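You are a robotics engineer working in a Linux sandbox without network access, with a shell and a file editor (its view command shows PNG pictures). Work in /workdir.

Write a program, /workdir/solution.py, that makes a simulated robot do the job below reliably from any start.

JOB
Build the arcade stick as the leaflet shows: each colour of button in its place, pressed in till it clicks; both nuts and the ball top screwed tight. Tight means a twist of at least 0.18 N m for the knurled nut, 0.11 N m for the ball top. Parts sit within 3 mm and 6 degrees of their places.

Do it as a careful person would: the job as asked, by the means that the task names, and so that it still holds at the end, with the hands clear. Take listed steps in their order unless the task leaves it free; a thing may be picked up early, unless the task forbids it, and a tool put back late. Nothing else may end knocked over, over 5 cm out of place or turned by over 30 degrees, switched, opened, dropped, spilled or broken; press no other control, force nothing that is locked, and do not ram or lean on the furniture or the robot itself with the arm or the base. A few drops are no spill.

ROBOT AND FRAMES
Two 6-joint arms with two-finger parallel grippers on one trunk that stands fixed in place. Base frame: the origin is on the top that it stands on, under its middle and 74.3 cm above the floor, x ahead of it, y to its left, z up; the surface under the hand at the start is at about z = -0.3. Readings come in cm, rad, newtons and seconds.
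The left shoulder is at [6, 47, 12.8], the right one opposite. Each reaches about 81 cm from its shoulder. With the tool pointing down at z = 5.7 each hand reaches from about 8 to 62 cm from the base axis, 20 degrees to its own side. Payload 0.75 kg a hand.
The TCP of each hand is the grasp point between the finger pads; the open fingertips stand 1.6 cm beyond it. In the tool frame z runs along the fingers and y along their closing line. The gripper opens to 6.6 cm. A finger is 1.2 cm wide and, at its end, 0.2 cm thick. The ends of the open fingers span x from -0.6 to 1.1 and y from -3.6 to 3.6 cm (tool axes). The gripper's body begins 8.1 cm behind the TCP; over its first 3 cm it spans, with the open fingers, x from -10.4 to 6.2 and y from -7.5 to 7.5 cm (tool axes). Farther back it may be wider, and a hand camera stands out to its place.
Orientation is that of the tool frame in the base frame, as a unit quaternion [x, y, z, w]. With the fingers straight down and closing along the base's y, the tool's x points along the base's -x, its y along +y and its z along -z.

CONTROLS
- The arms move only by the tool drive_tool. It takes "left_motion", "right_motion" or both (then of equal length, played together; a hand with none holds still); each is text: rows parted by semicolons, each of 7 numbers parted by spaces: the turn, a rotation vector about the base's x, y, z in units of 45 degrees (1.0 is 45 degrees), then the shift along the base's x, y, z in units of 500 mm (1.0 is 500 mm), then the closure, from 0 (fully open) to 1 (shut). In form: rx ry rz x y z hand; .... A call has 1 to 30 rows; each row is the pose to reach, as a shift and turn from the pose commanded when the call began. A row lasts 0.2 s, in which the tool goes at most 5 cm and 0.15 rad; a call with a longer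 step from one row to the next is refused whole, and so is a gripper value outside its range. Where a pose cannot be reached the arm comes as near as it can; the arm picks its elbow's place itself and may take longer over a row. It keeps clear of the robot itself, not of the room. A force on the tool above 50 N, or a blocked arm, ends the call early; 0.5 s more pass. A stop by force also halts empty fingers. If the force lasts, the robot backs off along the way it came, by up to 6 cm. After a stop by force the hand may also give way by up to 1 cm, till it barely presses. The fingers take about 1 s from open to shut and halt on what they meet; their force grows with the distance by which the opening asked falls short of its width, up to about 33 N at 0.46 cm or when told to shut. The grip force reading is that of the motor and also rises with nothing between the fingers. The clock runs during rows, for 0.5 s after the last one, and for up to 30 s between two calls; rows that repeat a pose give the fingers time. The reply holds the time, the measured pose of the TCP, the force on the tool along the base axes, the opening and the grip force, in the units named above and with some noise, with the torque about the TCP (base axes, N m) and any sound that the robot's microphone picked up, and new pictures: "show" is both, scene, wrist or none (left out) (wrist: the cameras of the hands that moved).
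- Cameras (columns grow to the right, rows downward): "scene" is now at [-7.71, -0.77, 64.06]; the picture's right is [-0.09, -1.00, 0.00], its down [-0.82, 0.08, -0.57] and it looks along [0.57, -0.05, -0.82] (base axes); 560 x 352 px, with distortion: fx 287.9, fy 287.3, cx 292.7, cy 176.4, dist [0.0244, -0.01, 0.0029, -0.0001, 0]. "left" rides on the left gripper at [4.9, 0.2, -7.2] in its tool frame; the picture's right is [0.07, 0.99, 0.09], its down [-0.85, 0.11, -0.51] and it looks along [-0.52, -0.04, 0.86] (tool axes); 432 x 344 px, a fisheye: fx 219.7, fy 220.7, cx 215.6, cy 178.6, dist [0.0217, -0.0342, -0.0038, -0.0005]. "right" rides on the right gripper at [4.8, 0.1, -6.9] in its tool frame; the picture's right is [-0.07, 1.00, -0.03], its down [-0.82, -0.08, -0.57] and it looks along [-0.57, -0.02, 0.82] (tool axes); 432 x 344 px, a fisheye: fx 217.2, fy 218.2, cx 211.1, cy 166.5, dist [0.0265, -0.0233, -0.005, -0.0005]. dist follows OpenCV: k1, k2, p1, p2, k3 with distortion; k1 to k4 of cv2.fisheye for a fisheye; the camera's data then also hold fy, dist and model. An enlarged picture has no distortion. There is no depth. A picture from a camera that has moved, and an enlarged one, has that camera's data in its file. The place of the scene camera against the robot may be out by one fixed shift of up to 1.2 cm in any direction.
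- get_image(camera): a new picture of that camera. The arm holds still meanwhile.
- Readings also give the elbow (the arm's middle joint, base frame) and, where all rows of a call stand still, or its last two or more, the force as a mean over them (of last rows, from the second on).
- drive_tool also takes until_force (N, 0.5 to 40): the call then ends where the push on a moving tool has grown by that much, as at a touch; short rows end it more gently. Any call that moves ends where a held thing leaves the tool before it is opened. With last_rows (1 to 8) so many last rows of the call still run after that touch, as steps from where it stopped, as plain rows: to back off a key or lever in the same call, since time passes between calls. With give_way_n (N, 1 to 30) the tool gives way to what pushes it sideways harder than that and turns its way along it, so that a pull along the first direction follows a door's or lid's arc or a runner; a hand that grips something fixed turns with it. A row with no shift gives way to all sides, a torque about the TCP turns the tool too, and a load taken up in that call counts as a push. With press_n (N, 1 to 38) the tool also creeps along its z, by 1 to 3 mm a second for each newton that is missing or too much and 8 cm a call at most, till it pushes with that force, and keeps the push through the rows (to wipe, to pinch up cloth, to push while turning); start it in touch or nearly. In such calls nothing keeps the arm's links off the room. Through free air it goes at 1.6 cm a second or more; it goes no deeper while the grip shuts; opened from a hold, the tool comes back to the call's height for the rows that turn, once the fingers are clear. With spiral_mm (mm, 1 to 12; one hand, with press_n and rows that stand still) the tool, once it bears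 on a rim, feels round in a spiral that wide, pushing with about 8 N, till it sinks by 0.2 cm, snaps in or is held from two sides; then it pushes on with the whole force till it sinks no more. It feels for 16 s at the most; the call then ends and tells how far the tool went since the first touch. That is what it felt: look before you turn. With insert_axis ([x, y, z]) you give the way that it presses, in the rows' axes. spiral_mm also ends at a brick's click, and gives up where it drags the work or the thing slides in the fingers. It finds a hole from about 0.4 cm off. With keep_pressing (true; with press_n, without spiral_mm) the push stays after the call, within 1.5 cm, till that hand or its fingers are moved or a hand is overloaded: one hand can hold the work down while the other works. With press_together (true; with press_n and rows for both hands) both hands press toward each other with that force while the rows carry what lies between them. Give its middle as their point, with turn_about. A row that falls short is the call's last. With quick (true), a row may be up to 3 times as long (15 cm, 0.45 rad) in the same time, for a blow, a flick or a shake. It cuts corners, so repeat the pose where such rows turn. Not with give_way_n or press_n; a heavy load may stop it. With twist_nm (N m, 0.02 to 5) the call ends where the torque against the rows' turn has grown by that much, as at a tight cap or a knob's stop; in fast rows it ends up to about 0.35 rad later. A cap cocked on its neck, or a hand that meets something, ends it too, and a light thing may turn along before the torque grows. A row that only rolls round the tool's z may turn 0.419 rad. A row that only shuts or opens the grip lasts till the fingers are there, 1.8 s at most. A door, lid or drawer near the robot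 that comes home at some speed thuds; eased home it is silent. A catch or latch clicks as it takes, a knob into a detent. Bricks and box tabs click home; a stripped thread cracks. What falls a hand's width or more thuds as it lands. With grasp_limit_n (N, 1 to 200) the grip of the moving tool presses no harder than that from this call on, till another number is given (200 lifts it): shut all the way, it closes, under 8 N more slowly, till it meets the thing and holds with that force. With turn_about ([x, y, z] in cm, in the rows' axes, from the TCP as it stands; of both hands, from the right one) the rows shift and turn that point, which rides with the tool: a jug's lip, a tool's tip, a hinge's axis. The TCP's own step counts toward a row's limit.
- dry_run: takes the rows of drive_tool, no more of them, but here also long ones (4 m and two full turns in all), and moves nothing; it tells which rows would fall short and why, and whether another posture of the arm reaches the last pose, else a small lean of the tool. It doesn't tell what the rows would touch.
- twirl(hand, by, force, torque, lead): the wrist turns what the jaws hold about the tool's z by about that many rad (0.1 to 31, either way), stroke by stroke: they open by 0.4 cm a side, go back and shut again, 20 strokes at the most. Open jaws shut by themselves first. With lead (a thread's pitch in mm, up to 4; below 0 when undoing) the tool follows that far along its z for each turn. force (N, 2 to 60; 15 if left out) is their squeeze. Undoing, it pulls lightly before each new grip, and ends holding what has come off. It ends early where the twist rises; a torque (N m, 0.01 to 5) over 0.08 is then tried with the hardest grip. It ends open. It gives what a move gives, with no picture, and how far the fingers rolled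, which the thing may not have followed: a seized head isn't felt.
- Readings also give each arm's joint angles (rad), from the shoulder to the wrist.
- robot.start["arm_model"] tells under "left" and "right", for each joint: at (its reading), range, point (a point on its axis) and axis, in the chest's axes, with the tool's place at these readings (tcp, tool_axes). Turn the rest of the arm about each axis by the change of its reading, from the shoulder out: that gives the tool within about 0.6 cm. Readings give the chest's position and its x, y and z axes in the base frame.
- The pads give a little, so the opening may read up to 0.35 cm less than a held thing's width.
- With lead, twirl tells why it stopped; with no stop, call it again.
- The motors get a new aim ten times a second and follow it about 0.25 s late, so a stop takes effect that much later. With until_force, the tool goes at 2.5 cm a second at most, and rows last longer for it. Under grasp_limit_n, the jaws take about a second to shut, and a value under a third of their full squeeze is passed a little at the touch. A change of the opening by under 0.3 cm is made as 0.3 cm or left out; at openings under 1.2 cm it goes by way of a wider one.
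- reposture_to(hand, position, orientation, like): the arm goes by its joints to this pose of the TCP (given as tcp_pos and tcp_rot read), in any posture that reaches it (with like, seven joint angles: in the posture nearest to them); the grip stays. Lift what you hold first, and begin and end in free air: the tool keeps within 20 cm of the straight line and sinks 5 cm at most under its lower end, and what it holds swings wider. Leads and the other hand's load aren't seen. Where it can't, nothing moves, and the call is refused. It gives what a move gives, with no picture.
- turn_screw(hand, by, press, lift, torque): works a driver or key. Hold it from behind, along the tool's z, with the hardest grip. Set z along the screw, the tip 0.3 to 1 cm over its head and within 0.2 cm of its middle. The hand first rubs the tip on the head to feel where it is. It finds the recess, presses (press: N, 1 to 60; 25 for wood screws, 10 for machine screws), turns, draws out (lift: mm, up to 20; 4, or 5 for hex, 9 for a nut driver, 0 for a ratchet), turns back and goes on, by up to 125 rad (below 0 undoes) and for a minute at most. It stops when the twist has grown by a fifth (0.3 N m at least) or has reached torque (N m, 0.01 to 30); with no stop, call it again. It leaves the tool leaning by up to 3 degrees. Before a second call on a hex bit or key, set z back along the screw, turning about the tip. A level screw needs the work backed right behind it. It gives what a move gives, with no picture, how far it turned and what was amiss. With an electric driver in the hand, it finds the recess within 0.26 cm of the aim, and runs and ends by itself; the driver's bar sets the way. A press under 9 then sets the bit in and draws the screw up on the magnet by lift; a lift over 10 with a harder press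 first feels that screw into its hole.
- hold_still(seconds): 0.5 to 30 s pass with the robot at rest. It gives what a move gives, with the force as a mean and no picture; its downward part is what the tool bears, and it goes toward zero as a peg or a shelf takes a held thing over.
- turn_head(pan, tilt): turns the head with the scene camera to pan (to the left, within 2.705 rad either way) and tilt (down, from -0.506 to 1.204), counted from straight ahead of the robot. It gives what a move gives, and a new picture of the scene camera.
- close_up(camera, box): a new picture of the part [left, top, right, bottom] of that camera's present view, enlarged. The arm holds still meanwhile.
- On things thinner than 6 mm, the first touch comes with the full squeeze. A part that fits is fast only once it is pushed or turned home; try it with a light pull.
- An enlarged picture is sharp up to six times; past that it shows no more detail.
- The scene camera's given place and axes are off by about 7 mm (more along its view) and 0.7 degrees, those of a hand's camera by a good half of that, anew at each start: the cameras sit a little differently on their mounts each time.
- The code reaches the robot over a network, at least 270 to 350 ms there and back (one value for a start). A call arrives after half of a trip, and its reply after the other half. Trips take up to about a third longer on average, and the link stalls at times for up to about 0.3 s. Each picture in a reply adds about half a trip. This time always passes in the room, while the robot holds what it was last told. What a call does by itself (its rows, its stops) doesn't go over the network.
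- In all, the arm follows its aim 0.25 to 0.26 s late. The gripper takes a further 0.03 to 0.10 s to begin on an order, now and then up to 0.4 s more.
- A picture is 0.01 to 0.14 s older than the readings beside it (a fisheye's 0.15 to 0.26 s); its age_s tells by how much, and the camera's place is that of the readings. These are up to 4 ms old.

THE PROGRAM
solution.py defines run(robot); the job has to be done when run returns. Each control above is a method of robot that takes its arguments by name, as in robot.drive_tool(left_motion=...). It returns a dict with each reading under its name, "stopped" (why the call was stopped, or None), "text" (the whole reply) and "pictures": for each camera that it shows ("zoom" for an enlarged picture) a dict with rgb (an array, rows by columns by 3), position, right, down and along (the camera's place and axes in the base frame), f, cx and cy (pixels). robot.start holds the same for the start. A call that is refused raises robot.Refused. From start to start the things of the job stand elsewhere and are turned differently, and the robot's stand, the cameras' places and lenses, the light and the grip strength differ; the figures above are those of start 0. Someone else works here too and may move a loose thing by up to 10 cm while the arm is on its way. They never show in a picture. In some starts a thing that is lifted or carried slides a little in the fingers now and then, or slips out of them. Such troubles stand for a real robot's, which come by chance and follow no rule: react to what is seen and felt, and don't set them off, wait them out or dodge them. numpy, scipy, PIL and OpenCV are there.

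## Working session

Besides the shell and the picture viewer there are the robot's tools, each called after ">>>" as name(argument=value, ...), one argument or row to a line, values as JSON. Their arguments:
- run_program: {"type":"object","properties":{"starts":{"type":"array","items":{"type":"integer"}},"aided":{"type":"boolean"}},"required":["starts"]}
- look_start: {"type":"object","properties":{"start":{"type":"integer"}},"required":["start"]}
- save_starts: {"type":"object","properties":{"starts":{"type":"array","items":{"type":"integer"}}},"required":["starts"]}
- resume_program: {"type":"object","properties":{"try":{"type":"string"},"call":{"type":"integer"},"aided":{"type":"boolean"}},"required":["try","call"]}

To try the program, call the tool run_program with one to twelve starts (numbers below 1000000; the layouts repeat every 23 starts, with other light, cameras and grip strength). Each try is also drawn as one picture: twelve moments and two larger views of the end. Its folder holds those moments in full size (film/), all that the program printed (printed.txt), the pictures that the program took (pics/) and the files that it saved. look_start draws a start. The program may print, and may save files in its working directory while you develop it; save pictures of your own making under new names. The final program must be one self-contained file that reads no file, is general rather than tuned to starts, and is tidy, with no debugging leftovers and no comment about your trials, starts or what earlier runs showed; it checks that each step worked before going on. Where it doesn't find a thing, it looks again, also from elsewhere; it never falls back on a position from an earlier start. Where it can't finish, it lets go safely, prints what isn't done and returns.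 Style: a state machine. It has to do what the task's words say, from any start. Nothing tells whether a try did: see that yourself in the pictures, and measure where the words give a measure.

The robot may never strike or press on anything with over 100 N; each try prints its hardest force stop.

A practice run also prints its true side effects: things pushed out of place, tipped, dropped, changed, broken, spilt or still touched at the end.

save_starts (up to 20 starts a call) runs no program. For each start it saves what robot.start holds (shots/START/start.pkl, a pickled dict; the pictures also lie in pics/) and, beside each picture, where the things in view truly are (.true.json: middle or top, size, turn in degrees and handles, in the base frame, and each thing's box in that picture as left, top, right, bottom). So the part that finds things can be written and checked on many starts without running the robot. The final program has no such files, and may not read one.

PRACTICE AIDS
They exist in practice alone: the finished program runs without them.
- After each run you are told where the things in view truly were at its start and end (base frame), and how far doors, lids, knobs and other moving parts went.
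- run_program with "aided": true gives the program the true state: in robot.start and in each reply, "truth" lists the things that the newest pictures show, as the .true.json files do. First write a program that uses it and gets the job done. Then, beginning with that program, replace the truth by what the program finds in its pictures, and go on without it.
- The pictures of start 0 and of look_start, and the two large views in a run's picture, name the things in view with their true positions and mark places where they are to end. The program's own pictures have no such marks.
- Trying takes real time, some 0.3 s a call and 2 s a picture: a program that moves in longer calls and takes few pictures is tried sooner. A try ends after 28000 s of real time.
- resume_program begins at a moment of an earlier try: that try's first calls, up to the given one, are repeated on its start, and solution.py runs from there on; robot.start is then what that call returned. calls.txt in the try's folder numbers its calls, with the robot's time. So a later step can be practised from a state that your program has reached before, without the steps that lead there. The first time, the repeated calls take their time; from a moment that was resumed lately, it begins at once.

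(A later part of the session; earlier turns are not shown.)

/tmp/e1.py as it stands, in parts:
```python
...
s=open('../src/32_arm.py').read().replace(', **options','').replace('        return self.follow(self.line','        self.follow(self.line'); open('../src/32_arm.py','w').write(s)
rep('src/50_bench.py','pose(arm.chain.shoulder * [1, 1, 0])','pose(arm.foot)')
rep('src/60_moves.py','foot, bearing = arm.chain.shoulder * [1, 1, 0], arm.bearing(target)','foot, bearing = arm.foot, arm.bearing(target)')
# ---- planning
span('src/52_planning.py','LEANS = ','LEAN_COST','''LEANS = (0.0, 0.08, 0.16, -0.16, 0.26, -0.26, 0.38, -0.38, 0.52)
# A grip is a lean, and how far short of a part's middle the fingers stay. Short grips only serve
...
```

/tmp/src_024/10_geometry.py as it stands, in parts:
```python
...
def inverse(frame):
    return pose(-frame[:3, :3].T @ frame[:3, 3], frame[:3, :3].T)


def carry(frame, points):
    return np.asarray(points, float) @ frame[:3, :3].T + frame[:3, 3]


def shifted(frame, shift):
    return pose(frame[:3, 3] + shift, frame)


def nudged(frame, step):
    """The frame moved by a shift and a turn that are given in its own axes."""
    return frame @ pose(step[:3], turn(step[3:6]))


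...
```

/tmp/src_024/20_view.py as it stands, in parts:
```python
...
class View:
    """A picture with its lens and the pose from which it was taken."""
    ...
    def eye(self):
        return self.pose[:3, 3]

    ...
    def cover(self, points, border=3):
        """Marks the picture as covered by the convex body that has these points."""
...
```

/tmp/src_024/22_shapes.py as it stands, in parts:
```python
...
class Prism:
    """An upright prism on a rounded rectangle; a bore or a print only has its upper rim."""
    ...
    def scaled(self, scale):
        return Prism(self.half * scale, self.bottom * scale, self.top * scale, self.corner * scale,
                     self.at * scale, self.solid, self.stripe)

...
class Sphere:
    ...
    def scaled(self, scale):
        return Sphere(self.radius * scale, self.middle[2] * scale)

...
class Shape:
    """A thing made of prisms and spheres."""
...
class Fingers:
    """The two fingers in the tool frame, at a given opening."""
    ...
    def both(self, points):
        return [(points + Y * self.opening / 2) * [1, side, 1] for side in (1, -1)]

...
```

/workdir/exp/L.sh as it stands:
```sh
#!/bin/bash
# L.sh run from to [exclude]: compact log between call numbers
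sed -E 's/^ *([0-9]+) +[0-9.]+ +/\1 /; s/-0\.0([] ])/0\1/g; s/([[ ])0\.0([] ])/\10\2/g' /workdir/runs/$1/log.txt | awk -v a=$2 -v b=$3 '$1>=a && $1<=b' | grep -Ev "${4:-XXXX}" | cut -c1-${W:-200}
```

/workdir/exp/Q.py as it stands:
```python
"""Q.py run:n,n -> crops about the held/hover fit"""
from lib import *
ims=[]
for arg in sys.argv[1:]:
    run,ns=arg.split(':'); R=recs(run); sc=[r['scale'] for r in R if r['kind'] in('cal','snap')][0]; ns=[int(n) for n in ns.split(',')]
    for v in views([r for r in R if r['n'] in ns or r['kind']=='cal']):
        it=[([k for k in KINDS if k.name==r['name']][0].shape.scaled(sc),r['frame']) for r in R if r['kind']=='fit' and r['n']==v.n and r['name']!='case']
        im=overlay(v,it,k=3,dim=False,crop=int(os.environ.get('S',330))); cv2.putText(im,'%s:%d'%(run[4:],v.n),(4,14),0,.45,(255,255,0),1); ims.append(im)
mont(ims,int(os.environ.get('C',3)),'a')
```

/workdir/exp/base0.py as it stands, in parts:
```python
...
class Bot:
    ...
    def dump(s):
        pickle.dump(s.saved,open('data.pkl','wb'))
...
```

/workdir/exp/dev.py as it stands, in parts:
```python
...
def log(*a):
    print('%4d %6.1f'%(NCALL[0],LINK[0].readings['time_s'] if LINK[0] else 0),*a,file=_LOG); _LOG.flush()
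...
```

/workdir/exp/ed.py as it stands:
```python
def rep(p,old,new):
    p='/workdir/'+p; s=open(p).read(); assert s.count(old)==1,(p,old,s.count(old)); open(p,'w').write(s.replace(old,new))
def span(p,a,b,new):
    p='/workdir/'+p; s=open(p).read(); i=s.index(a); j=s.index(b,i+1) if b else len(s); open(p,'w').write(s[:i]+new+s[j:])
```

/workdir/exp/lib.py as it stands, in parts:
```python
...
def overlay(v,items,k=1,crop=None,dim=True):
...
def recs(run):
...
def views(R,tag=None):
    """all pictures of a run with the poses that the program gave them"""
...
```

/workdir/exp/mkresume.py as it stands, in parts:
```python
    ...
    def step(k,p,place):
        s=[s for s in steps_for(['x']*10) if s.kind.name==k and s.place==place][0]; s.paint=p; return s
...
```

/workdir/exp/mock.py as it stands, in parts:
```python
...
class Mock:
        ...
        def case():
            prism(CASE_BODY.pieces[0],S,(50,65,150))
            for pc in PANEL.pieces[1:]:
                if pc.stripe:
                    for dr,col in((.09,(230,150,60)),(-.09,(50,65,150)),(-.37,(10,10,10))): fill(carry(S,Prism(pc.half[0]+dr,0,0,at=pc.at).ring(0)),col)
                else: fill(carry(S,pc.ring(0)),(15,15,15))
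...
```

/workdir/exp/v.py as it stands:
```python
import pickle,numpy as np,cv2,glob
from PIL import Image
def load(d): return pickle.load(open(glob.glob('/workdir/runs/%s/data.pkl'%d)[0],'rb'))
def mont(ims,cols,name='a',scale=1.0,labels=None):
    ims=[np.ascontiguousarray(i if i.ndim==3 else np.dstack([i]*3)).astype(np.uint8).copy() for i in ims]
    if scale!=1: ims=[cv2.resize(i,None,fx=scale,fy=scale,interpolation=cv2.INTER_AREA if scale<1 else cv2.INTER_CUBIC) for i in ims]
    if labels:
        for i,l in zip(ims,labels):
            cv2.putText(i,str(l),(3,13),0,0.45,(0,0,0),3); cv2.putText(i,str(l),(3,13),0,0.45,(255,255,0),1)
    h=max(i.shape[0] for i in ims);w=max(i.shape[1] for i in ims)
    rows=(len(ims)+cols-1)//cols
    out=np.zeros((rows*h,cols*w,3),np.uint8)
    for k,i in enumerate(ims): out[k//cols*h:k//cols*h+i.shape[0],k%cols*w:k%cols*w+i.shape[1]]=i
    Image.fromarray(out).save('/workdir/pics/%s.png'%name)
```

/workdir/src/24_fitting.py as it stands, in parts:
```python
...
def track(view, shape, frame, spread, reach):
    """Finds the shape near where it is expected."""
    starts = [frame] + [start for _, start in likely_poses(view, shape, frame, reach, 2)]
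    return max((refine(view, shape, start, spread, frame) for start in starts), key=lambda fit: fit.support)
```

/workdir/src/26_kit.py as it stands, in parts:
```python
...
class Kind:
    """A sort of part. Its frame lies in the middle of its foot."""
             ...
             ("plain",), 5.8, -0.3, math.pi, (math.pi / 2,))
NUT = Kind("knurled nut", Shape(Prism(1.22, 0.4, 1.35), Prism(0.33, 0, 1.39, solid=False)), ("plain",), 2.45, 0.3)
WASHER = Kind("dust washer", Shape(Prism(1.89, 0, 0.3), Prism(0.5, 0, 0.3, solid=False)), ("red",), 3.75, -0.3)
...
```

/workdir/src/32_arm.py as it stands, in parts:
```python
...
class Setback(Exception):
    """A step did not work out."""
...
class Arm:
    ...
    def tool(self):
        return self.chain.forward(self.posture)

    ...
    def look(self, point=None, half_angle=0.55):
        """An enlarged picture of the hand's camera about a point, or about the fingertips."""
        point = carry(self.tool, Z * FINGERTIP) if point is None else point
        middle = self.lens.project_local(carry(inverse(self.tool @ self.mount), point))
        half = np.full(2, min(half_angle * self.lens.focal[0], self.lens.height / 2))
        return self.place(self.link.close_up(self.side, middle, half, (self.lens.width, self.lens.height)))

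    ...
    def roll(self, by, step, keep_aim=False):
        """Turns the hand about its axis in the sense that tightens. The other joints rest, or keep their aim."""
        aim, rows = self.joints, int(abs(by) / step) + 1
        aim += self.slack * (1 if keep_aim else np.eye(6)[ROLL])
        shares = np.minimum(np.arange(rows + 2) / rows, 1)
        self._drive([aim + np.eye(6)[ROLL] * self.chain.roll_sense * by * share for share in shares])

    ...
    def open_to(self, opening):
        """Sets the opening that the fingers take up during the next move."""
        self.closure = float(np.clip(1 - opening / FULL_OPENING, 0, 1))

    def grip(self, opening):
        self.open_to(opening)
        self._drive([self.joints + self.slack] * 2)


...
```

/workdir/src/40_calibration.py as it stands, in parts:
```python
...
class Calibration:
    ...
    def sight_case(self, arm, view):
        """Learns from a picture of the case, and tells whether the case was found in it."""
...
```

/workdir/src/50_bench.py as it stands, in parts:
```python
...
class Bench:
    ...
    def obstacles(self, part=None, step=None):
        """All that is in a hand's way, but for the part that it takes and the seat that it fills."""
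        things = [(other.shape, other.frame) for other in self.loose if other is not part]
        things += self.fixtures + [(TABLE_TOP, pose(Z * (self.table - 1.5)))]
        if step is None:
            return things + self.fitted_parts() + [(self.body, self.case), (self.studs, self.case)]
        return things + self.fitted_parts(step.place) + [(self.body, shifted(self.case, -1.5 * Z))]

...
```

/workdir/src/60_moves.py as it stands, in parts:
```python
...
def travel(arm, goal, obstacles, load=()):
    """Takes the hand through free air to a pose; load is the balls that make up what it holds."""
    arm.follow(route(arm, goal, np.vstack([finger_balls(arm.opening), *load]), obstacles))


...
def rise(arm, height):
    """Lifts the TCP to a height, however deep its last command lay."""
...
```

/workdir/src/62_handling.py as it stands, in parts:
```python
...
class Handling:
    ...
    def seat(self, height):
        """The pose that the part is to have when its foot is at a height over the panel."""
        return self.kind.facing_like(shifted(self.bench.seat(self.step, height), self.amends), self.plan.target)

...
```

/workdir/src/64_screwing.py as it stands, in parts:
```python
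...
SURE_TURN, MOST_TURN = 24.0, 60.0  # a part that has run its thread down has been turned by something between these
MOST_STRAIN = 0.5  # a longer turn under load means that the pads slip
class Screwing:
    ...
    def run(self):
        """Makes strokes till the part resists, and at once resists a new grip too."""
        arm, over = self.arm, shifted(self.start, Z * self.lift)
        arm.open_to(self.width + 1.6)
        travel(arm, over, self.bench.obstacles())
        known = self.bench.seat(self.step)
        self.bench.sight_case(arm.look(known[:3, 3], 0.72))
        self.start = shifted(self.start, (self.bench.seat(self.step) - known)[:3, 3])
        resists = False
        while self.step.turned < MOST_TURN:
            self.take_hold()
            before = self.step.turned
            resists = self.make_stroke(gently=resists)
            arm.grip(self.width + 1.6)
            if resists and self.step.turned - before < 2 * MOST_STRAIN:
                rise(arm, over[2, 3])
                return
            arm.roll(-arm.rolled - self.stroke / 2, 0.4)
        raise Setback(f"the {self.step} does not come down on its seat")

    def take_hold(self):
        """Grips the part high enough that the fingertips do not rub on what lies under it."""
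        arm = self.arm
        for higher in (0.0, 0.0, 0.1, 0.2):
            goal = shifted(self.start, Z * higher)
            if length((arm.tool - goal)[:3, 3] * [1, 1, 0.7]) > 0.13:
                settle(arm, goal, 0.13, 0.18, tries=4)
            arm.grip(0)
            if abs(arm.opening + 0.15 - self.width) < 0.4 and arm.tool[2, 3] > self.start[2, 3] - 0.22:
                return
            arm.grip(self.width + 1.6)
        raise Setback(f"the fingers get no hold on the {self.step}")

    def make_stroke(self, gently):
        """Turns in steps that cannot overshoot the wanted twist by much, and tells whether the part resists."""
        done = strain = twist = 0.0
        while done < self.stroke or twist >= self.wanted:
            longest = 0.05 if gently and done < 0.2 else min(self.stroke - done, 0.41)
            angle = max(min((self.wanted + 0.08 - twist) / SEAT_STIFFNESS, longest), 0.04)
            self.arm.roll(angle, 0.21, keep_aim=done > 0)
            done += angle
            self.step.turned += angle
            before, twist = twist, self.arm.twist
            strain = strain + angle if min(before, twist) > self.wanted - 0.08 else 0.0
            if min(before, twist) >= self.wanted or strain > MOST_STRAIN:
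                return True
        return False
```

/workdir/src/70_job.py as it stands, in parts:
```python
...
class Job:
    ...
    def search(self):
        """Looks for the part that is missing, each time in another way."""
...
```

```bash
cd /workdir/exp && cat > g41.py <<'EOF'
"""in-hand height errors: fit vs geometry"""
import sys,re,glob,numpy as np,pickle,collections
from lib import recs
E=collections.defaultdict(list)
for d in sorted(sum([glob.glob('/workdir/runs/%s_*'%a) for a in sys.argv[1:]],[])):
    run=d.split('/')[-1]
    for r in recs(run):
        if r['kind']=='start0':
            c=[t for t in r['start']['truth'] if 'case' in t['name']][0]; sc=max(c['size'])/32; pz=c['foot_top_z'][0]+5.2*sc; break
    for l in open(d+'/log.txt'):
        if 'STEP' in l: name=re.search(r'STEP (.*) (left|right)',l)[1].split()[-1]; lean=float(re.search(r'lean (\S+)',l)[1]); corr=[]; done=False
        m=re.search(r'held \S+ \[(.*)\]',l)
        if m: corr.append(float(m[1].split()[2]))
        m=re.search(r'sight miss \[.*?\] z (\S+) TRUE \[.*?\] z \[(\S+), (\S+)\] tilt (\d+)',l)
        if m and not done:
            done=True; H={'button':3.0,'unit':8.3,'gate':.78,'plate':.48,'nut':1.4,'washer':.3,'sleeve':3,'top':3.27}[name]*sc
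            e=10*(float(m[1])*sc-((float(m[2])+float(m[3])-H)/2-pz)); E[name].append((e,e-sum(corr),sum(corr[1:]),lean,run[1:3]+'_'+run[9:]+':'+l.split()[0]))
for k,v in E.items():
    a=np.array([x[:2] for x in v]); print(k,len(v),'fit %.1f sd %.1f | geo %.1f sd %.1f'%(np.median(a[:,0]),a[:,0].std(),np.median(a[:,1]),a[:,1].std()),' '.join('%s(%.0f,%.0f,s%.0f,l%.1f)'%(x[4],*x[:4]) for x in v if max(abs(x[0]),abs(x[1]))>3.2))
EOF
python3 g41.py 028; echo; python3 g41.py 025 | grep -v ^button;  python3 Q.py 028_start30:849,851,853 028_start42:796,798,800
```

```text
button 85 fit -0.6 sd 0.7 | geo 0.3 sd 1.5 28_25:222(3,5,s-1,l0.1) 28_28:315(-1,-3,s-1,l-0.4) 28_35:246(-0,4,s-3,l-0.0) 28_42:472(-1,-4,s0,l0.4)
unit 11 fit 0.4 sd 0.4 | geo 0.1 sd 0.9 
gate 11 fit 0.1 sd 0.5 | geo 0.4 sd 1.0 
plate 11 fit 0.4 sd 0.6 | geo -0.1 sd 1.1 
nut 23 fit -0.2 sd 2.1 | geo 0.8 sd 1.5 28_24:684(2,3,s0,l-0.0) 28_30:851(-7,1,s-3,l-0.4) 28_42:798(-5,1,s0,l-0.4)
washer 10 fit -0.1 sd 0.5 | geo -0.7 sd 1.1 
sleeve 10 fit -0.1 sd 0.6 | geo 0.3 sd 1.7 28_24:909(-0,-4,s0,l0.1)
top 11 fit 0.2 sd 1.2 | geo 0.2 sd 1.2 

unit 8 fit 0.1 sd 0.3 | geo -0.5 sd 0.8 
gate 8 fit -0.1 sd 0.4 | geo 0.1 sd 0.9 
plate 8 fit -0.2 sd 0.3 | geo -0.6 sd 0.4 
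nut 16 fit -0.4 sd 1.4 | geo 0.1 sd 1.2 25_16:456(-4,1,s-1,l-0.3)
washer 7 fit -0.3 sd 0.4 | geo -0.7 sd 0.6 
sleeve 7 fit 0.3 sd 0.4 | geo 0.6 sd 0.8 
top 7 fit 0.2 sd 0.9 | geo 0.2 sd 0.9 
```

View /workdir/pics/a.png

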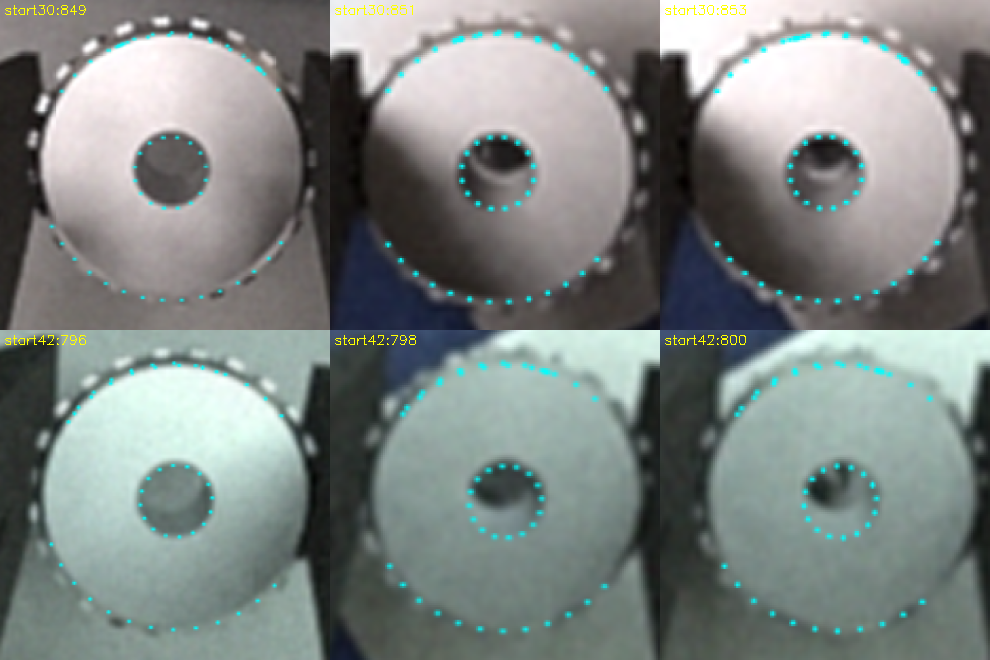

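```bash
cd /workdir/exp; cat g37.py g38.py | cut -c1-260
```

```text
"""dataset of held buttons: take picture, prior pose, true pose (from g36's error)"""
from lib import *
D=[]
for d in sorted(glob.glob('../runs/025_*')):
    run=d.split('/')[-1]; R=recs(run); C={r['n']:r for r in R if r['kind']=='call'}; V={r['n']:r for r in R if r['kind']=='view'}; H={r['n']:r['frame'] for r in R if r['kind']=='fit' and r['what']=='held'}
    TT=[r for r in R if r['kind']=='call' and r.get('truth')]; sc=[r['scale'] for r in R if r['kind']=='cal'][0]
    for l in open(d+'/log.txt'):
        if ' STEP ' in l: name=l.split(' cost')[0].split()[-2]; big='small' not in l; first=None
        m=re.search(r'^ *(\d+).* held \S+ \[(.*?)\]',l)
        if m and first is None: first=int(m[1]); st=np.array(m[2].split(),float)/[10,10,10,57,57,57]
        m=re.search(r'^ *(\d+).*sight miss \[(.*?)\]',l)
        if m: n=int(m[1]); miss=np.array(m[2].split(),float)[:2]
        if ' release ' in l and name=='button':
            e=int(l.split()[0]); tool=V[n]['tool']; true=None; tilt=None
            def me(r,p): 
                c=[t for t in r['truth'] if t['name'].endswith(name) and length((t['centre']-p)[:2])<3.0]; k=[t for t in r['truth'] if 'case' in t['name']]
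                return (np.array(c[0]['centre']),np.array(k[0]['centre']),c[0].get('tilt')) if c and k else None
            a=me(C[n],tool[:3,3]) if big else None
            later=[x for x in (me(r,a[0]) for r in TT if e+9<r['n']<e+70) if x is not None] if a else []
            if later and length(later[0][1]-a[1])<.25 and not later[0][2]:
                b=later[0]; err=miss/10-((b[0]-b[1])-(a[0]-a[1]))[:2]; tilt=a[2]
                v=V[n]; ray=H[n][:3,3]-v['pose'][:3,3]; ex=unit(tool[:2,0])
                true=V[first]['tool']@inverse(tool)@shifted(H[n],ray*(err@ex)/(ray[:2]@ex))
            D.append(dict(run=run,n=first,v=views([r for r in R if r['n']==first])[0],prior=H[first]@inverse(nudged(np.eye(4),st)),old=H[first],true=true,sc=sc,big=big,tilt=tilt))
def pack(v): return dict(pic=dict(v.r['pics']['zoom'],rgb=v.rgb.astype('u1')),pose=v.pose,tool=v.tool,opening=v.opening)
for x in D: x['v']=pack(x['v'])
pickle.dump(D,open('/tmp/held.pkl','wb')); print(len(D),sum(x['true'] is not None for x in D),[x['tilt'] for x in D if x['true'] is not None])
R=recs('026_start13'); v=views(R)[-1]; x=[x for x in D if x['run']=='025_start13' and x['n']==160][0]; v0=View(x['v']['pic']); v.pose=x['v']['pose']@inverse(v0.told)@v.told
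mk=lambda p:Shape(Prism(p[0],p[1],2.0),Prism(1.7,2.0,p[2]),Prism(p[3],p[2],p[4]))
fr=shifted(x['old'],(v.eye-x['old'][:3,3])*.035); o=[[v,fr,x['sc'],(.5,.5,.5,.03,.03,1e-4),fr]]
print(geofit(mk,[1.44,.2,2.37,1.3,2.92],o,.1,reaches=(12,10,8,6,5,4,3,3)),step_between(x['old'],o[0][1]),x['true'] is not None and step_between(x['old'],x['true']))
from lib import *
D=pickle.load(open('/tmp/held.pkl','rb'))
for x in D:
    p=x['v']; v=x['v']=View(p['pic']); v.pose=p['pose']; v.tool=p['tool']; v.opening=p['opening']
def score(tag,mk,spread=(0.2,0.1,0.15,0.015,0.02,1e-4),border=3,wider=0,post=None):
    E=[];S=[];Q=[]
    for x in D:
        v=x['v']; v.clear[:]=1
        for f in Fingers(v.opening+wider).both(Fingers.BODY): v.cover(carry(v.tool,f),border)
        sh=mk(0 if x['big'] else -.3).scaled(x['sc']); f=track(v,sh,x['prior'],spread,0.6); fr=f.frame if post is None else post(x,v,sh,f)
        S.append(f.support); ex=unit(v.tool[:2,0])
        if x['true'] is not None: E.append((x['true']-fr)[:2,3]@ex*10)
        elif not x['big']: Q.append((fr-x['prior'])[2,3]*10)
    E=np.array(E); print(tag,'bias %.2f sd %.2f max %.1f %.1f sup %.2f min %.2f | small dz %.1f+-%.1f'%(E.mean(),E.std(),E.min(),E.max(),np.mean(S),min(S),np.mean(Q),np.std(Q)),flush=True); return E
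M=lambda rb,z1,zf,rc,zc,rf=1.7:(lambda d:Shape(Prism(rb+d,z1,2.0),Prism(rf+d,2.0,zf),Prism(rc+d,zf,zc)))
if __name__=='__main__':
    score('old',M(1.42,.1,2.38,1.27,2.95,1.69))
    score('prior',M(1.42,.1,2.38,1.27,2.95,1.69),post=lambda x,v,sh,f:x['prior'])
    score('new',M(1.44,.2,2.37,1.3,2.92))
```

```bash
cd /workdir/exp && cat > g42.py <<'EOF'
"""held nuts: score models by height error"""
from lib import *
import os
if not os.path.exists('/tmp/nut.pkl'):
    D=[]
    for d in sorted(glob.glob('../runs/02[58]_*')):
        run=d.split('/')[-1]; R=recs(run); V={r['n']:r for r in R if r['kind']=='view'}; H={r['n']:r['frame'] for r in R if r['kind']=='fit' and r['what']=='held'}
        c=[t for t in R[0]['start']['truth'] if 'case' in t['name']][0]; sc=max(c['size'])/32; pz=c['foot_top_z'][0]+5.2*sc; es=[r['scale'] for r in R if r['kind']=='cal'][0]
        for l in open(d+'/log.txt'):
            if ' STEP ' in l: name=l.split(' cost')[0].split()[-2]; ns=[]; corr=[]; lean=float(re.search(r'lean (\S+)',l)[1]); done=False
            m=re.search(r'^ *(\d+).* held \S+ \[(.*?)\]',l)
            if m: ns.append(int(m[1])); corr.append(np.array(m[2].split(),float)/[10,10,10,57,57,57])
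            m=re.search(r'sight miss \[.*?\] z (\S+) TRUE \[.*?\] z \[(\S+), (\S+)\] tilt (\d+)',l)
            if m and name=='nut' and len(ns)==3:
                e=float(m[1])*sc-((float(m[2])+float(m[3])-1.4*sc)/2-pz)
                g0=inverse(V[ns[0]]['tool'])@H[ns[0]]@inverse(nudged(np.eye(4),corr[0])); gt=inverse(V[ns[2]]['tool'])@shifted(H[ns[2]],-Z*e)
                for n in ns:
                    v=views([r for r in R if r['n']==n])[0]
                    D.append(dict(run=run,n=n,lean=lean,sc=es,prior=v.tool@g0,true=v.tool@gt,v=dict(pic=dict(v.r['pics']['zoom'],rgb=v.rgb.astype('u1')),pose=v.pose,tool=v.tool,opening=v.opening)))
    pickle.dump(D,open('/tmp/nut.pkl','wb'))
D=pickle.load(open('/tmp/nut.pkl','rb'))
for x in D:
    p=x['v']; v=x['v']=View(p['pic']); v.pose=p['pose']
    for f in Fingers(p['opening']).both(Fingers.BODY): v.cover(carry(p['tool'],f))
L=np.array([x['lean'] for x in D])
def score(tag,shape):
    F=[track(x['v'],shape.scaled(x['sc']),x['prior'],(0.2,0.1,0.15,0.015,0.02,1e-4),0.6) for x in D]
    E=np.array([10*(f.frame-x['true'])[2,3] for f,x in zip(F,D)]); S=np.array([f.support for f in F])
    print(tag,' | '.join('n%d %.1f sd %.1f (%.0f..%.0f) sup %.2f'%(m.sum(),E[m].mean(),E[m].std(),E[m].min(),E[m].max(),S[m].mean()) for m in (L>-.2,L<-.2)),flush=True); return F
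bore=lambda t=1.39:Prism(0.33,0,t,solid=False)
if __name__=='__main__':
    score('old',Shape(Prism(1.22,.4,1.35),bore()))
    score('A',Shape(Prism(1.14,.4,1.4),bore(1.41)))
    score('B',Shape(Prism(1.14,1.3,1.4),Prism(1.23,.45,1.3),bore(1.41)))
    score('C',Shape(Prism(1.14,1.39,1.4),Prism(1.23,.5,1.3),bore(1.41)))
    F=score('D',Shape(Prism(1.15,.4,1.4),Prism(1.24,.5,1.3),bore(1.41)))
    I=[0,14,40,62,80,101]; mont([overlay(D[i]['v'],[(Shape(Prism(1.15,.4,1.4),bore(1.41)).scaled(D[i]['sc']),F[i].frame)],4,300,False) for i in I],3,'a')
EOF
python3 g42.py
```

```text
old n105 -0.1 sd 1.2 (-3..3) sup 0.85 | n12 -1.9 sd 1.8 (-5..1) sup 0.81
A n105 0.8 sd 1.4 (-3..4) sup 0.82 | n12 -0.4 sd 2.0 (-3..3) sup 0.84
B n105 -0.1 sd 1.3 (-4..3) sup 0.83 | n12 -0.7 sd 1.4 (-3..2) sup 0.80
C n105 0.3 sd 1.3 (-4..4) sup 0.89 | n12 -0.6 sd 1.5 (-2..2) sup 0.79
D n105 -0.0 sd 1.3 (-3..3) sup 0.89 | n12 -1.2 sd 1.2 (-3..1) sup 0.81
```

View /workdir/pics/a.png

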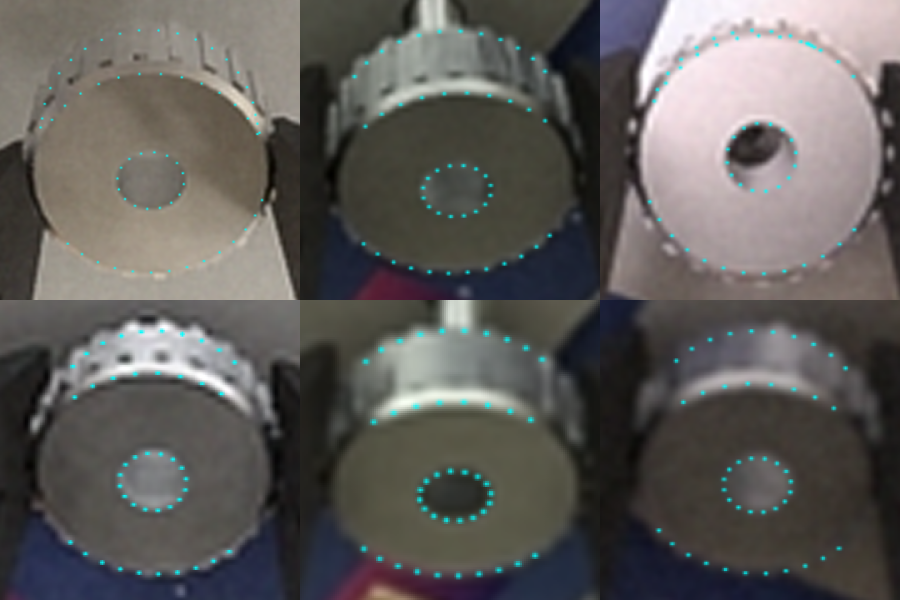

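```bash
cd /workdir/exp && sed -n 1,75p ../src/22_shapes.py | sed -n 45,75p; cat > _t.py <<'EOF'
from g42 import *
P=Prism
score('E',Shape(P(1.12,1.4,1.4),P(1.23,.45,1.2),bore(1.41)))
score('F',Shape(P(1.12,1.4,1.4),P(0.33,1.41,1.41,solid=False)))
score('G',Shape(P(1.12,1.4,1.4),P(1.25,.55,1.25),bore(1.41)))
score('H',Shape(P(1.12,1.4,1.4),P(1.21,.45,1.3),bore(1.41)))
score('I',Shape(P(1.12,1.4,1.4),P(1.22,.55,1.3),bore(1.41)))
score('J',Shape(P(1.11,1.4,1.4),P(1.22,.4,1.3),bore(1.41)))
EOF
python3 _t.py
```

```text
    def hull(self):
        return np.vstack([self.ring(self.bottom), self.ring(self.top)])

    def _flat_distance(self, points):
        over = np.abs(points[..., :2] - self.at) - (self.half - self.corner)
        return np.linalg.norm(np.maximum(over, 0), axis=-1) + np.minimum(over.max(-1), 0) - self.corner

    def distance(self, points):
        aside = self._flat_distance(points)
        above = np.maximum(points[..., 2] - self.top, self.bottom - points[..., 2])
        outside = np.hypot(np.maximum(aside, 0), np.maximum(above, 0))
        return outside + np.minimum(np.maximum(aside, above), 0)

    def edges(self, eye):
        """Points on the rims and on the upright outlines, with their directions."""
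        along = np.c_[self.along, np.zeros(len(self.rim))]
        if not self.solid:
            return self.ring(self.top), along
        points, directions = [self.hull()], [along, along]
        facing = np.cross(along, eye - self.ring(0))[:, 2]
        heights = np.arange(self.bottom + EDGE_SPACING, self.top - EDGE_SPACING / 2, EDGE_SPACING)
        for i in np.flatnonzero(facing * np.roll(facing, 1) < 0):
            share = facing[i] / (facing[i] - facing[i - 1])
            foot = self.rim[i] + share * (self.rim[i - 1] - self.rim[i])
            points.append(np.c_[np.tile(foot, (len(heights), 1)), heights])
            directions.append(np.tile(Z, (len(heights), 1)))
        return np.vstack(points), np.vstack(directions)

    def hides(self, points, eye):
        levels = np.array([[self.bottom], [self.top]]) - points[:, 2]
        enter, leave = np.clip(np.sort(levels / (eye[2] - points[:, 2] + 1e-9), axis=0), 0, 1)
E n105 0.8 sd 1.4 (-3..5) sup 0.84 | n12 0.3 sd 1.1 (-1..2) sup 0.84
F n105 0.8 sd 1.4 (-3..6) sup 0.90 | n12 0.9 sd 1.8 (-1..4) sup 0.85
G n105 0.9 sd 1.3 (-3..4) sup 0.85 | n12 0.2 sd 1.0 (-1..2) sup 0.83
H n105 0.9 sd 1.3 (-3..5) sup 0.90 | n12 0.5 sd 1.1 (-1..2) sup 0.82
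I n105 1.1 sd 1.3 (-3..5) sup 0.88 | n12 0.4 sd 1.2 (-1..2) sup 0.83
J n105 0.6 sd 1.2 (-3..4) sup 0.87 | n12 0.9 sd 0.9 (-1..2) sup 0.82
```

```bash
cd /workdir/exp && cat > _e.py <<'EOF'
from ed import *
rep('src/26_kit.py','''NUT = Kind("knurled nut", Shape(Prism(1.22, 0.4, 1.35), Prism(0.33, 0, 1.39, solid=False)), ("plain",), 2.45, 0.3)''','''NUT = Kind("knurled nut", Shape(Prism(1.22, 0.45, 1.3), Prism(1.13, 1.4, 1.4), Prism(0.33, 0, 1.41, solid=False)),
           ("plain",), 2.45, 0.3)''')
span('src/64_screwing.py','''        arm, over = self.arm''','''    def take_hold''','''        arm = self.arm
        arm.open_to(self.width + 1.6)
        travel(arm, shifted(self.start, Z * self.lift), self.bench.obstacles())
        self.take_aim()
        resists = False
        while self.step.turned < MOST_TURN:
            self.take_hold()
            before = self.step.turned
            resists = self.make_stroke(testing=resists)
            arm.grip(self.width + 1.6)
            if resists:
                rise(arm, self.start[2, 3] + self.lift)
                if self.step.turned - before < 2 * MOST_STRAIN:
                    return
            arm.roll(-arm.rolled - self.stroke / 2, 0.4)
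            if resists:
                self.take_aim()
        raise Setback(f"the {self.step} does not come down on its seat")

    def take_aim(self):
        """Looks where the seat is now, since a hard turn can shift the case."""
        known = self.bench.seat(self.step)
        self.bench.sight_case(self.arm.look(known[:3, 3], 0.72))
        self.start = shifted(self.start, (self.bench.seat(self.step) - known)[:3, 3])

''')
rep('src/64_screwing.py','def make_stroke(self, gently):','def make_stroke(self, testing):')
rep('src/64_screwing.py','0.05 if gently and','0.05 if testing and')
rep('src/64_screwing.py','if min(before, twist) >= self.wanted or strain','if (twist if testing else min(before, twist)) >= self.wanted or strain')
EOF
python3 _e.py; cd ..; W=110 exp/L.sh 028_start24 925 1000 "case |roll" | cut -c1-100 | head -50; cat src/44_parts.py
```

```text
927 CHECK 0.04 panel z 4.85 TRUE [-0.4 1.6] z [5.7, 8.9] tilt 0
927 STEP ball top right cost 0 lean -0.00  r 21 51
929 hover 1.00 [-1.5 -9.2 3.7 0 0 0]
930 settle 1 [-0.2 0.2 0.3]
931 settle 1 [-0.1 -0.5 0.1]
934 held 1.00 [0.8 0 0 0 0.1 0] open 3.52/3.67
936 held 0.97 [-0.6 0.1 0 0.0 0 0.0] open 3.52/3.67
936 sight miss [0.4 0.6 0] z 6.96 TRUE [-0.4 1.6] z [12.2, 15.7] tilt 1
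938 settle 2 [0.8 -0.5 -1.6]
939 held 0.92 [0 0.0 0 0 0 0.0] open 3.52/3.67
939 sight miss [-0.9 0.3 0] z 5.17 TRUE [0.9 1.5] z [10.2, 13.8] tilt 1
942 settle 3 [-0.8 -0.5 -0.4]
943 sink 8 miss [4.5 -1.8 0] z 5.24 F 1
943 amends [-1.6 -2.2 3.6]
946 settle 2 [-0.6 1.5 0.6]
947 trim 6 miss [-0.4 -0.8 0] z 5.32 F 4
948 trim 6 miss [0.1 0 0.0] z 4.97 F -1
949 sink 6 miss [0.1 0.1 0] z 4.84 F 2
950 sink 6 miss [0.2 -0.8 0] z 4.82 F 5
951 sink 8 miss [0.7 0 0.0] z 4.65 F 2
952 sink 8 miss [0.8 0 0.0] z 4.65 F 1
955 release miss [3.1 -2.6 0] z 4.63
959 CHECK None panel z 4.78 
962 CHECK None panel z 4.78 
965 CHECK None panel z 4.83 
965 SETBACK check the ball top is not in its seat
970 search 1 moun-pla 45 (-4,38)
993 search 3 moun-pla 69 (56,-2); moun-pla 67 (-8,39); moun-pla 62 (-7,29)
# --------------------------------------------------------------------------
# Finding loose parts
# --------------------------------------------------------------------------

PAINTS = ("other", "plain", "black", "red", "orange", "yellow", "green", "blue")
# The range of each colour's hue, and its least saturation.
COLOURS = {"red": (-25, 13, 0.42), "orange": (13, 43, 0.48), "yellow": (43, 80, 0.34),
           "green": (95, 175, 0.28), "blue": (180, 222, 0.42)}


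@dataclass(eq=False)
class Part:
    """A part of the kit, and where it was last seen."""

    kind: Kind
    paint: str
    shape: Shape
    frame: np.ndarray
    merit: float = 1.0

    @property
    def spot(self):
        return self.frame[:3, 3]

    @property
    def middle(self):
        return carry(self.frame, Z * self.shape.height / 2)


def paints_of(rgb, white):
    """The index in PAINTS for each pixel of an image, given how a plain surface looks in it."""
    hue, saturation, value = cv2.split(cv2.cvtColor((rgb / white).astype(np.float32), cv2.COLOR_RGB2HSV))
    hue = wrap(hue - 120, 360) + 120
    paints = np.where(saturation < 0.24, PAINTS.index("plain"), 0).astype(np.uint8)
    paints[value < 0.42] = PAINTS.index("black")
    for name, (low, high, least) in COLOURS.items():
        paints[(hue > low) & (hue <= high) & (saturation > least) & (saturation * value > 0.13)] = PAINTS.index(name)
    return paints


def paint_map(view):
    """The paints of a picture that mostly shows the plain table."""
    smooth = cv2.GaussianBlur(view.rgb, (0, 0), 0.8)
    pixels = smooth[view.clear > 0] if view.clear.mean() > 0.05 else smooth.reshape(-1, 3)
    brightness = pixels.max(1)
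    plain = (pixels.min(1) > 0.65 * brightness) & (brightness > 0.5 * np.percentile(brightness, 90))
    return paints_of(smooth, np.median(pixels[plain] if plain.any() else pixels, axis=0) + 1)


def paint_shares(view, paints, shape, frame):
    """The share of each paint within a shape's outline."""
    inside = np.zeros_like(paints)
    for piece in shape.solids:
        cv2.fillConvexPoly(inside, cv2.convexHull(np.rint(view.project(carry(frame, piece.hull()))).astype(np.int32)), 1)
    inside = cv2.erode(inside, np.ones((3, 3), np.uint8)) & view.clear
    counts = np.bincount(paints[inside > 0], minlength=len(PAINTS))
    return dict(zip(PAINTS, counts / max(counts.sum(), 1)))


def lying_doubt(kind, aside, height):
    """The doubt about the pose of a part that stands on its foot."""
    return (aside, aside, height, 0.008, 0.008, 0.2 if kind.period else 1e-4)


def judge(view, paints, kind, shape, start):
    """The part that the picture shows near a pose, with a merit from 0 to 1."""
    fit = refine(view, shape, start, lying_doubt(kind, 1.0, 0.3), reaches=(6, 4, 3, 2, 2))
    shares = paint_shares(view, paints, shape, fit.frame)
    paint = max(kind.paints, key=shares.get)
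    shown = view.shows(outline_in(view, shape, fit.frame)[1]).mean()
    return Part(kind, paint, shape, fit.frame, fit.support * min(1, shares[paint] / 0.7) ** 2 * min(1, shown / 0.6))


def find_parts(view, shapes, table, scale, spots, reach):
    """All that looks like a part within reach of these spots on the table."""
    paints, found = paint_map(view), []
    for spot in spots:
        pixel = view.project(spot + Z)
        half = (reach + 1.5) * view.pixels_per_cm(spot)
        (left, top), (right, bottom) = np.maximum([pixel - half, pixel + half], 0).astype(int)
        window = np.s_[top:bottom, left:right]
        clear = view.clear[window] > 0
        if (view.edge_maps(1)[:EDGE_LAYERS, top:bottom, left:right].max(0)[clear] > 0.5).sum() < 12:
            continue
        present = np.bincount(paints[window][clear], minlength=len(PAINTS)) > view.pixels_per_cm(spot) ** 2
        for kind, shape in shapes.items():
            if not any(present[PAINTS.index(paint)] for paint in kind.paints):
                continue
            yaws = np.arange(0, kind.period, 0.65 / shape.radius) if kind.period else [0.0]
            starts = []
            for level, yaw in itertools.product(LEVELS.get(kind, (0.0,)), yaws):
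                frame = upright([spot[0], spot[1], table + level * scale], yaw)
                starts += likely_poses(view, shape, frame, reach, 3, anywhere=True)
            starts.sort(key=lambda start: -start[0])
            found += [judge(view, paints, kind, shape, start) for merit, start in starts[:3] if merit > 0.2]
    return [part for part in found if part.merit > 0.35]


def distinct(parts):
    """Of the parts that would take up the same room, the likeliest."""
    kept = []
    for part in sorted(parts, key=lambda part: -part.merit):
        if all(length((part.spot - other.spot)[:2]) > 0.8 * (part.shape.core + other.shape.core) for other in kept):
            kept.append(part)
    return kept
```

```bash
cd /workdir; S='s/ miss//; s/ F -?[0-9]+$//; s/ open.*//'; W=110 exp/L.sh 028_start42 281 400 "case |settle|push|trim" | sed -E "$S" | cut -c1-100 | paste -sd';' | fold -w 4000; echo; W=110 exp/L.sh 028_start23 335 392 "case |settle|push|trim" | sed -E "$S" | cut -c1-100 | paste -sd';'
```

```text
281 STEP red large button right cost 4.0 lean -0.00 RELAY r 28 49;283 hover 0.60 [2.2 1.0 1.2 -0.1 0.2 0];288 held 0.57 [1.4 -0.2 -1.0 -0.1 -0.8 0];293 STEP red large button left cost 0 lean -0.00  r 49 45;297 hover 0.75 [2.4 -0.2 -0.6 0 0 75.1];302 held 0.72 [-0.5 0.2 0.7 -1.1 0.9 0];304 held 0.59 [0 0.0 0 0 0 0.0];304 sight [-0.9 -1.5 0] z 1.53 TRUE [1.0 1.2] z [6.0, 9.0] tilt 1;306 held 0.64 [0 0.0 0.1 0 0 0];306 sight [0.5 0.2 0] z 0.30 TRUE [-1.0 -0.8] z [4.8, 7.8] tilt 1;310 sink 6 [0.2 -0.3 0] z -0.36;311 sink 6 [-0.1 0.4 0] z -0.61;312 sink 6 [0.3 -0.3 0] z -0.99;313 release [0.2 0 0] z -1.01;317 CHECK None panel z 4.31 TRUE [3.0 1.3] z [2.9, 7.4] tilt 26;320 CHECK None panel z 4.35 TRUE [3.0 1.3] z [2.9, 7.4] tilt 26;323 CHECK 1.95 panel z 4.30 TRUE [2.9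 1.2] z [2.9, 7.4] tilt 26;329 held 0.38 [-4.6 -1.8 0.4 0.2 -0.3 0];331 held 0.40 [0.1 0 0.1 0 0 0];331 sight [0.2 -1.0 0] z 1.52 TRUE [5.0 -3.8] z [4.3, 8.8] tilt 28;335 held 0.66 [-2.5 -1.0 -11.5 0.3 -8.2 0];335 sight [2.1 -1.8 0] z -0.46 TRUE [5.0 -3.7] z [3.5, 8.1] tilt 28;336 sink 6 [2.0 -1.7 0] z -0.47;337 sink 8 [2.0 -1.6 0] z -0.47;338 sink 10 sway 1.0 [1.7 -1.4 0] z -0.46;338 amends [1.3 -1.1 -4.5];339 sink 11 sway 1.5 [2.8 -2.3 0] z 0.01;340 sink 12 sway 2.0 [2.6 -2.0 0] z 0.05;341 sink 12 sway 2.0 [2.4 -1.7 0] z 0.06;341 SETBACK insert the large button catches on its way in;345 held 0.20 [0 0 0 0 0 0];345 sight [0.8 0.4 0] z 1.63 TRUE [7.6 -7.6] z [4.8, 9.7] tilt 31;347 held 0.71 [-6.8 0.6 -7.0 -0.1 1.6 0];347 sight [4.9 -4.2 0] z -0.15 TRUE [8.6 -7.6] z [3.8, 8.7] tilt 31;348 sink 6 [2.2 -0.3 0] z -0.16;349 sink 8 [2.2 0.6 0] z -0.16;350 sink 10 sway 1.0 [1.7 1.3 0] z -0.16;350 amends [2.6 -2.3 -6.0];351 sink 11 sway 1.5 [0.7 1.9 0] z 0.01;352 sink 12 sway 2.0 [0 1.8 0] z 0.02;353 sink 12 sway 2.0 [-0.7 2.3 0] z 0.00;353 SETBACK insert the large button catches on its way in;356 held 0.32 [0 0 0 0.0 0 0];356 sight [0.3 -0.8 0] z 1.20 TRUE [11.6 -10.3] z [5.0, 9.9] tilt 35;358 held 0.67 [-4.2 -0.2 -2.0 -0.1 0.1 0];358 sight [4.1 -1.9 0] z 0.23 TRUE [10.6 -12.3] z [4.2, 9.1] tilt 34;362 sink 6 [0 0.3 0] z -0.21;363 sink 6 [0 0.2 0] z -0.20;364 sink 8 [-0.1 0.3 0] z -0.20;365 sink 10 sway 1.0 [-1.0 0.4 0] z -0.23;365 amends [2.6 -0.6 -8.3];366 sink 11 sway 1.5 [-2.0 1.6 0] z 0.00;367 sink 12 sway 2.0 [-1.6 1.1 0] z 0.03;368 sink 12 sway 2.0 [-1.8 1.4 0] z 0.04;368 SETBACK insert the large button catches on its way in;371 held 0.29 [0.1 0 0.0 0 0 0.0];371 sight [-0.4 -0.3 0] z 1.36 TRUE [15.0 -13.4] z [5.1, 10.0] tilt 34;373 held 0.62 [-3.9 0.1 -0.6 -0.2 0.7 0];373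 sight [2.6 -3.5 0] z 0.28 TRUE [15.0 -13.4] z [4.1, 9.0] tilt 34;378 sink 6 [-0.7 0.7 0] z -0.06;379 sink 8 [-1.0 1.2 0] z -0.05;380 sink 10 sway 1.0 [-1.4 1.4 0] z -0.04;380 amends [1.0 -2.4 -8.7];381 sink 11 sway 1.5 [-1.7 1.6 0] z -0.01;382 sink 12 sway 2.0 [-1.5 1.7 0] z -0.02;383 sink 12 sway 2.0 [-1.7 1.8 0] z -0.01;383 SETBACK insert the large button catches on its way in;389 STEP red large button left cost 0 lean -0.00  r 31 45;391 hover 0.77 [22.6 -4.7 -1.9 0 -0.2 0];391 SETBACK grasp the red large button is not where it was;393 STEP red large button left cost 0 lean -0.00  r 33 45;395 hover 0.76 [0.8 0 -2.2 -0.2 0.1 0];400 held 0.74 [-0.7 0.5 -0.4 -0.2 0.8 0]

335 CHECK 0.22 panel z 5.16 TRUE [-1.0 -0.4] z [3.2, 6.3] tilt 0;340 >> drive_tool ['heard: snap'];341 STEP yellow large button right cost 0.7 lean -0.00  r 35 43;343 hover 0.80 [-0.5 8.9 -1.2 -0.2 0.1 0];348 held 0.81 [0.9 0 -1.9 0.5 0.5 0];350 held 0.70 [0.1 0 0.1 0 0 0];350 sight [-0.6 0.7 0] z 1.39 TRUE [-0.1 -0.5] z [6.6, 9.8] tilt 1;352 held 0.81 [-6.9 0.8 7.2 -0.2 -2.0 0];352 sight [4.4 -6.2 0] z 1.04 TRUE [-1.1 0.5] z [5.5, 8.6] tilt 1;357 sink 6 [-0.5 -0.8 0] z 0.64;358 sink 8 [-0.5 -0.9 0] z 0.64;359 sink 10 sway 1.0 [-1.3 -2.4 0] z 0.65;359 amends [-1.4 2.1 4.3];360 sink 11 sway 1.5 [-2.3 -2.6 0] z 0.22;361 sink 12 sway 2.0 [-1.9 -3.8 0] z 0.22;362 sink 12 sway 2.0 [-1.6 -4.1 0] z 0.22;362 SETBACK insert the large button catches on its way in;366 held 0.58 [0 0 0 0.0 0 0];366 sight [-0.2 0.2 0] z 1.44 TRUE [4.3 -5.6] z [6.3, 9.4] tilt 1;368 held 0.72 [0 0 0 0.0 0 0];368 sight [0.2 -0.4 0] z 0.32 TRUE [3.3 -5.6] z [5.1, 8.2] tilt 0;373 sink 6 [0.2 -0.5 0] z 0.28;374 sink 8 [0.1 -0.6 0] z 0.27;375 sink 10 sway 1.0 [-0.9 -2.4 0] z 0.26;375 amends [-2.2 3.3 7.0];376 sink 11 sway 1.5 [-1.5 -1.7 0]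 z -0.00;377 sink 12 sway 2.0 [-1.3 -2.3 0] z -0.01;378 sink 12 sway 2.0 [-0.9 -2.6 0] z -0.02;378 SETBACK insert the large button catches on its way in;382 held 0.45 [0 0 0 0.0 0 0];382 sight [0.4 0.6 0] z 1.50 TRUE [3.4 -6.1] z [6.6, 9.8] tilt 1;384 held 0.49 [0.1 0 0 0.0 0 0.0];384 sight [-0.2 -0.4 0] z 0.37 TRUE [3.5 -6.1] z [5.4, 8.6] tilt 1;389 sink 6 [0.6 -1.1 0] z -0.04;390 sink 8 [0.9 0 0.0] z -0.30;391 sink 6 [0.8 0.1 0] z -0.61;392 sink 6 [0.8 0.2 0] z -0.95
```

```bash
cd /workdir/exp && cat > g43.py <<'EOF'
"""large in-hand corrections"""
import sys,re,glob,numpy as np,collections
S=collections.defaultdict(list)
for d in sorted(sum([glob.glob('/workdir/runs/%s_*'%a) for a in sys.argv[1:]],[])):
    pend=None
    for l in open(d+'/log.txt'):
        if 'STEP' in l: name=re.search(r'STEP (.*) (left|right)',l)[1].split()[-1]; k=0
        m=re.search(r'held (\S+) \[(.*)\]',l)
        if m:
            c=np.array(m[2].split(),float); k+=1; S[name,min(k,3)].append(float(m[1]))
            if '028_start42' in d and 325<int(l.split()[0])<380: continue
            if np.linalg.norm(c[:3])>(2.0 if k>1 else 4.5) or abs(c[4])>3: pend=(pend or '')+'%s:%s %s k%d %s %s '%(d[-9:].replace('start',''),l.split()[0],name,k,m[1],np.rint(c[[0,1,2,4]]).astype(int).tolist())
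        m=re.search(r'sight miss (\[.*?\]) z \S+ ?(TRUE \[.*?\])?.*?(tilt \d+)?$',l)
        if m and pend: print(pend,m[1],m[2],m[3]); pend=None
print(' '.join('%s%d %.2f/%.2f/%.2f;'%(k[0],k[1],*np.percentile(v,[0,10,50])) for k,v in S.items()))
EOF
python3 g43.py 028; python3 g43.py 025 | grep -v "button k1" | head -12;  python3 Q.py 028_start23:350,352 028_start42:306,329,331,335
```

```text
8_23:352 button k3 0.81 [-7, 1, 7, -2]  [4.4 -6.2 0.0] TRUE [-1.1 0.5] tilt 1
8_25:222 button k2 0.55 [-2, 0, -1, 2]  [0.7 1.0 0.0] TRUE [-0.4 -0.6] tilt 2
8_28:250 button k2 0.83 [0, 0, -4, 2]  [3.0 -0.3 0.0] TRUE [-2.5 0.6] tilt 1
8_28:899 washer k2 0.66 [0, 0, -3, 1]  [-1.8 0.3 0.0] TRUE [1.0 0.2] tilt 1
8_30:849 nut k1 0.80 [2, 0, -5, -2] 8_30:851 nut k2 0.96 [0, 0, -3, -1]  [-0.4 -1.0 0.0] TRUE [2.0 1.6] tilt 2
8_35:246 button k2 0.72 [0, 0, -3, 2]  [1.4 0.6 0.0] TRUE [0.2 -0.2] tilt 2
8_37:93 button k2 0.76 [1, 0, -4, 0]  [-1.5 -0.0 0.0] None None
8_42:437 button k2 0.66 [-3, 0, 2, 1]  [3.5 2.7 0.0] TRUE [-3.0 -1.9] tilt 2
8_42:796 nut k1 0.92 [2, 1, -6, -1]  [1.9 1.6 0.0] TRUE [-3.6 -0.5] tilt 1
8_42:1068 top k1 1.00 [5, 0, 0, 0]  [2.1 0.1 0.0] TRUE [-6.6 3.3] tilt 1
button1 0.47/0.63/0.73; button2 0.47/0.56/0.68; button3 0.20/0.55/0.68; unit1 0.67/0.73/0.79; unit2 0.53/0.64/0.77; unit3 0.60/0.62/0.81; gate1 0.89/0.90/0.98; gate2 0.75/0.76/0.83; gate3 0.71/0.76/0.89; plate1 0.83/0.85/0.87; plate2 0.77/0.90/0.92; plate3 0.90/0.91/0.94; nut1 0.50/0.69/0.83; nut2 0.57/0.71/0.89; nut3 0.42/0.65/0.84; washer1 0.76/0.79/0.89; washer2 0.63/0.66/0.81; washer3 0.64/0.67/0.79; sleeve1 0.93/0.95/0.99; sleeve2 0.59/0.68/0.73; sleeve3 0.62/0.67/0.76; top1 0.98/0.98/1.00; top2 0.64/0.76/0.92; top3 0.79/0.79/0.89;
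5_13:405 unit k3 0.68 [-1, 0, -2, 2]  [1.9 0.2 0.2] TRUE [-1.2 0.2] tilt 1
5_14:253 button k3 0.57 [-2, 0, 3, 0]  [-5.0 0.4 0.0] TRUE [-1.3 1.2] tilt 9
5_16:456 nut k2 0.89 [2, 1, -1, 0]  [-1.5 -1.8 0.0] TRUE [0.5 2.8] tilt 0
25_3:290 button k2 0.65 [0, 0, -4, 1]  [-1.9 1.0 0.0] TRUE [0.1 -2.9] tilt 0
button1 0.53/0.61/0.72; button2 0.42/0.52/0.65; button3 0.08/0.52/0.66; unit1 0.68/0.75/0.80; unit2 0.67/0.69/0.78; unit3 0.68/0.69/0.77; gate1 0.97/0.97/0.99; gate2 0.85/0.85/0.93; gate3 0.89/0.90/0.91; plate1 0.86/0.87/0.89; plate2 0.88/0.89/0.93; plate3 0.86/0.88/0.92; nut1 0.69/0.74/0.83; nut2 0.78/0.84/0.91; nut3 0.76/0.79/0.93; washer1 0.85/0.86/0.92; washer2 0.69/0.70/0.73; washer3 0.71/0.71/0.72; sleeve1 0.93/0.96/1.00; sleeve2 0.00/0.48/0.91; sleeve3 0.00/0.88/0.94; top1 0.93/0.94/1.00; top2 0.66/0.67/0.87; top3 0.74/0.79/0.93;
```

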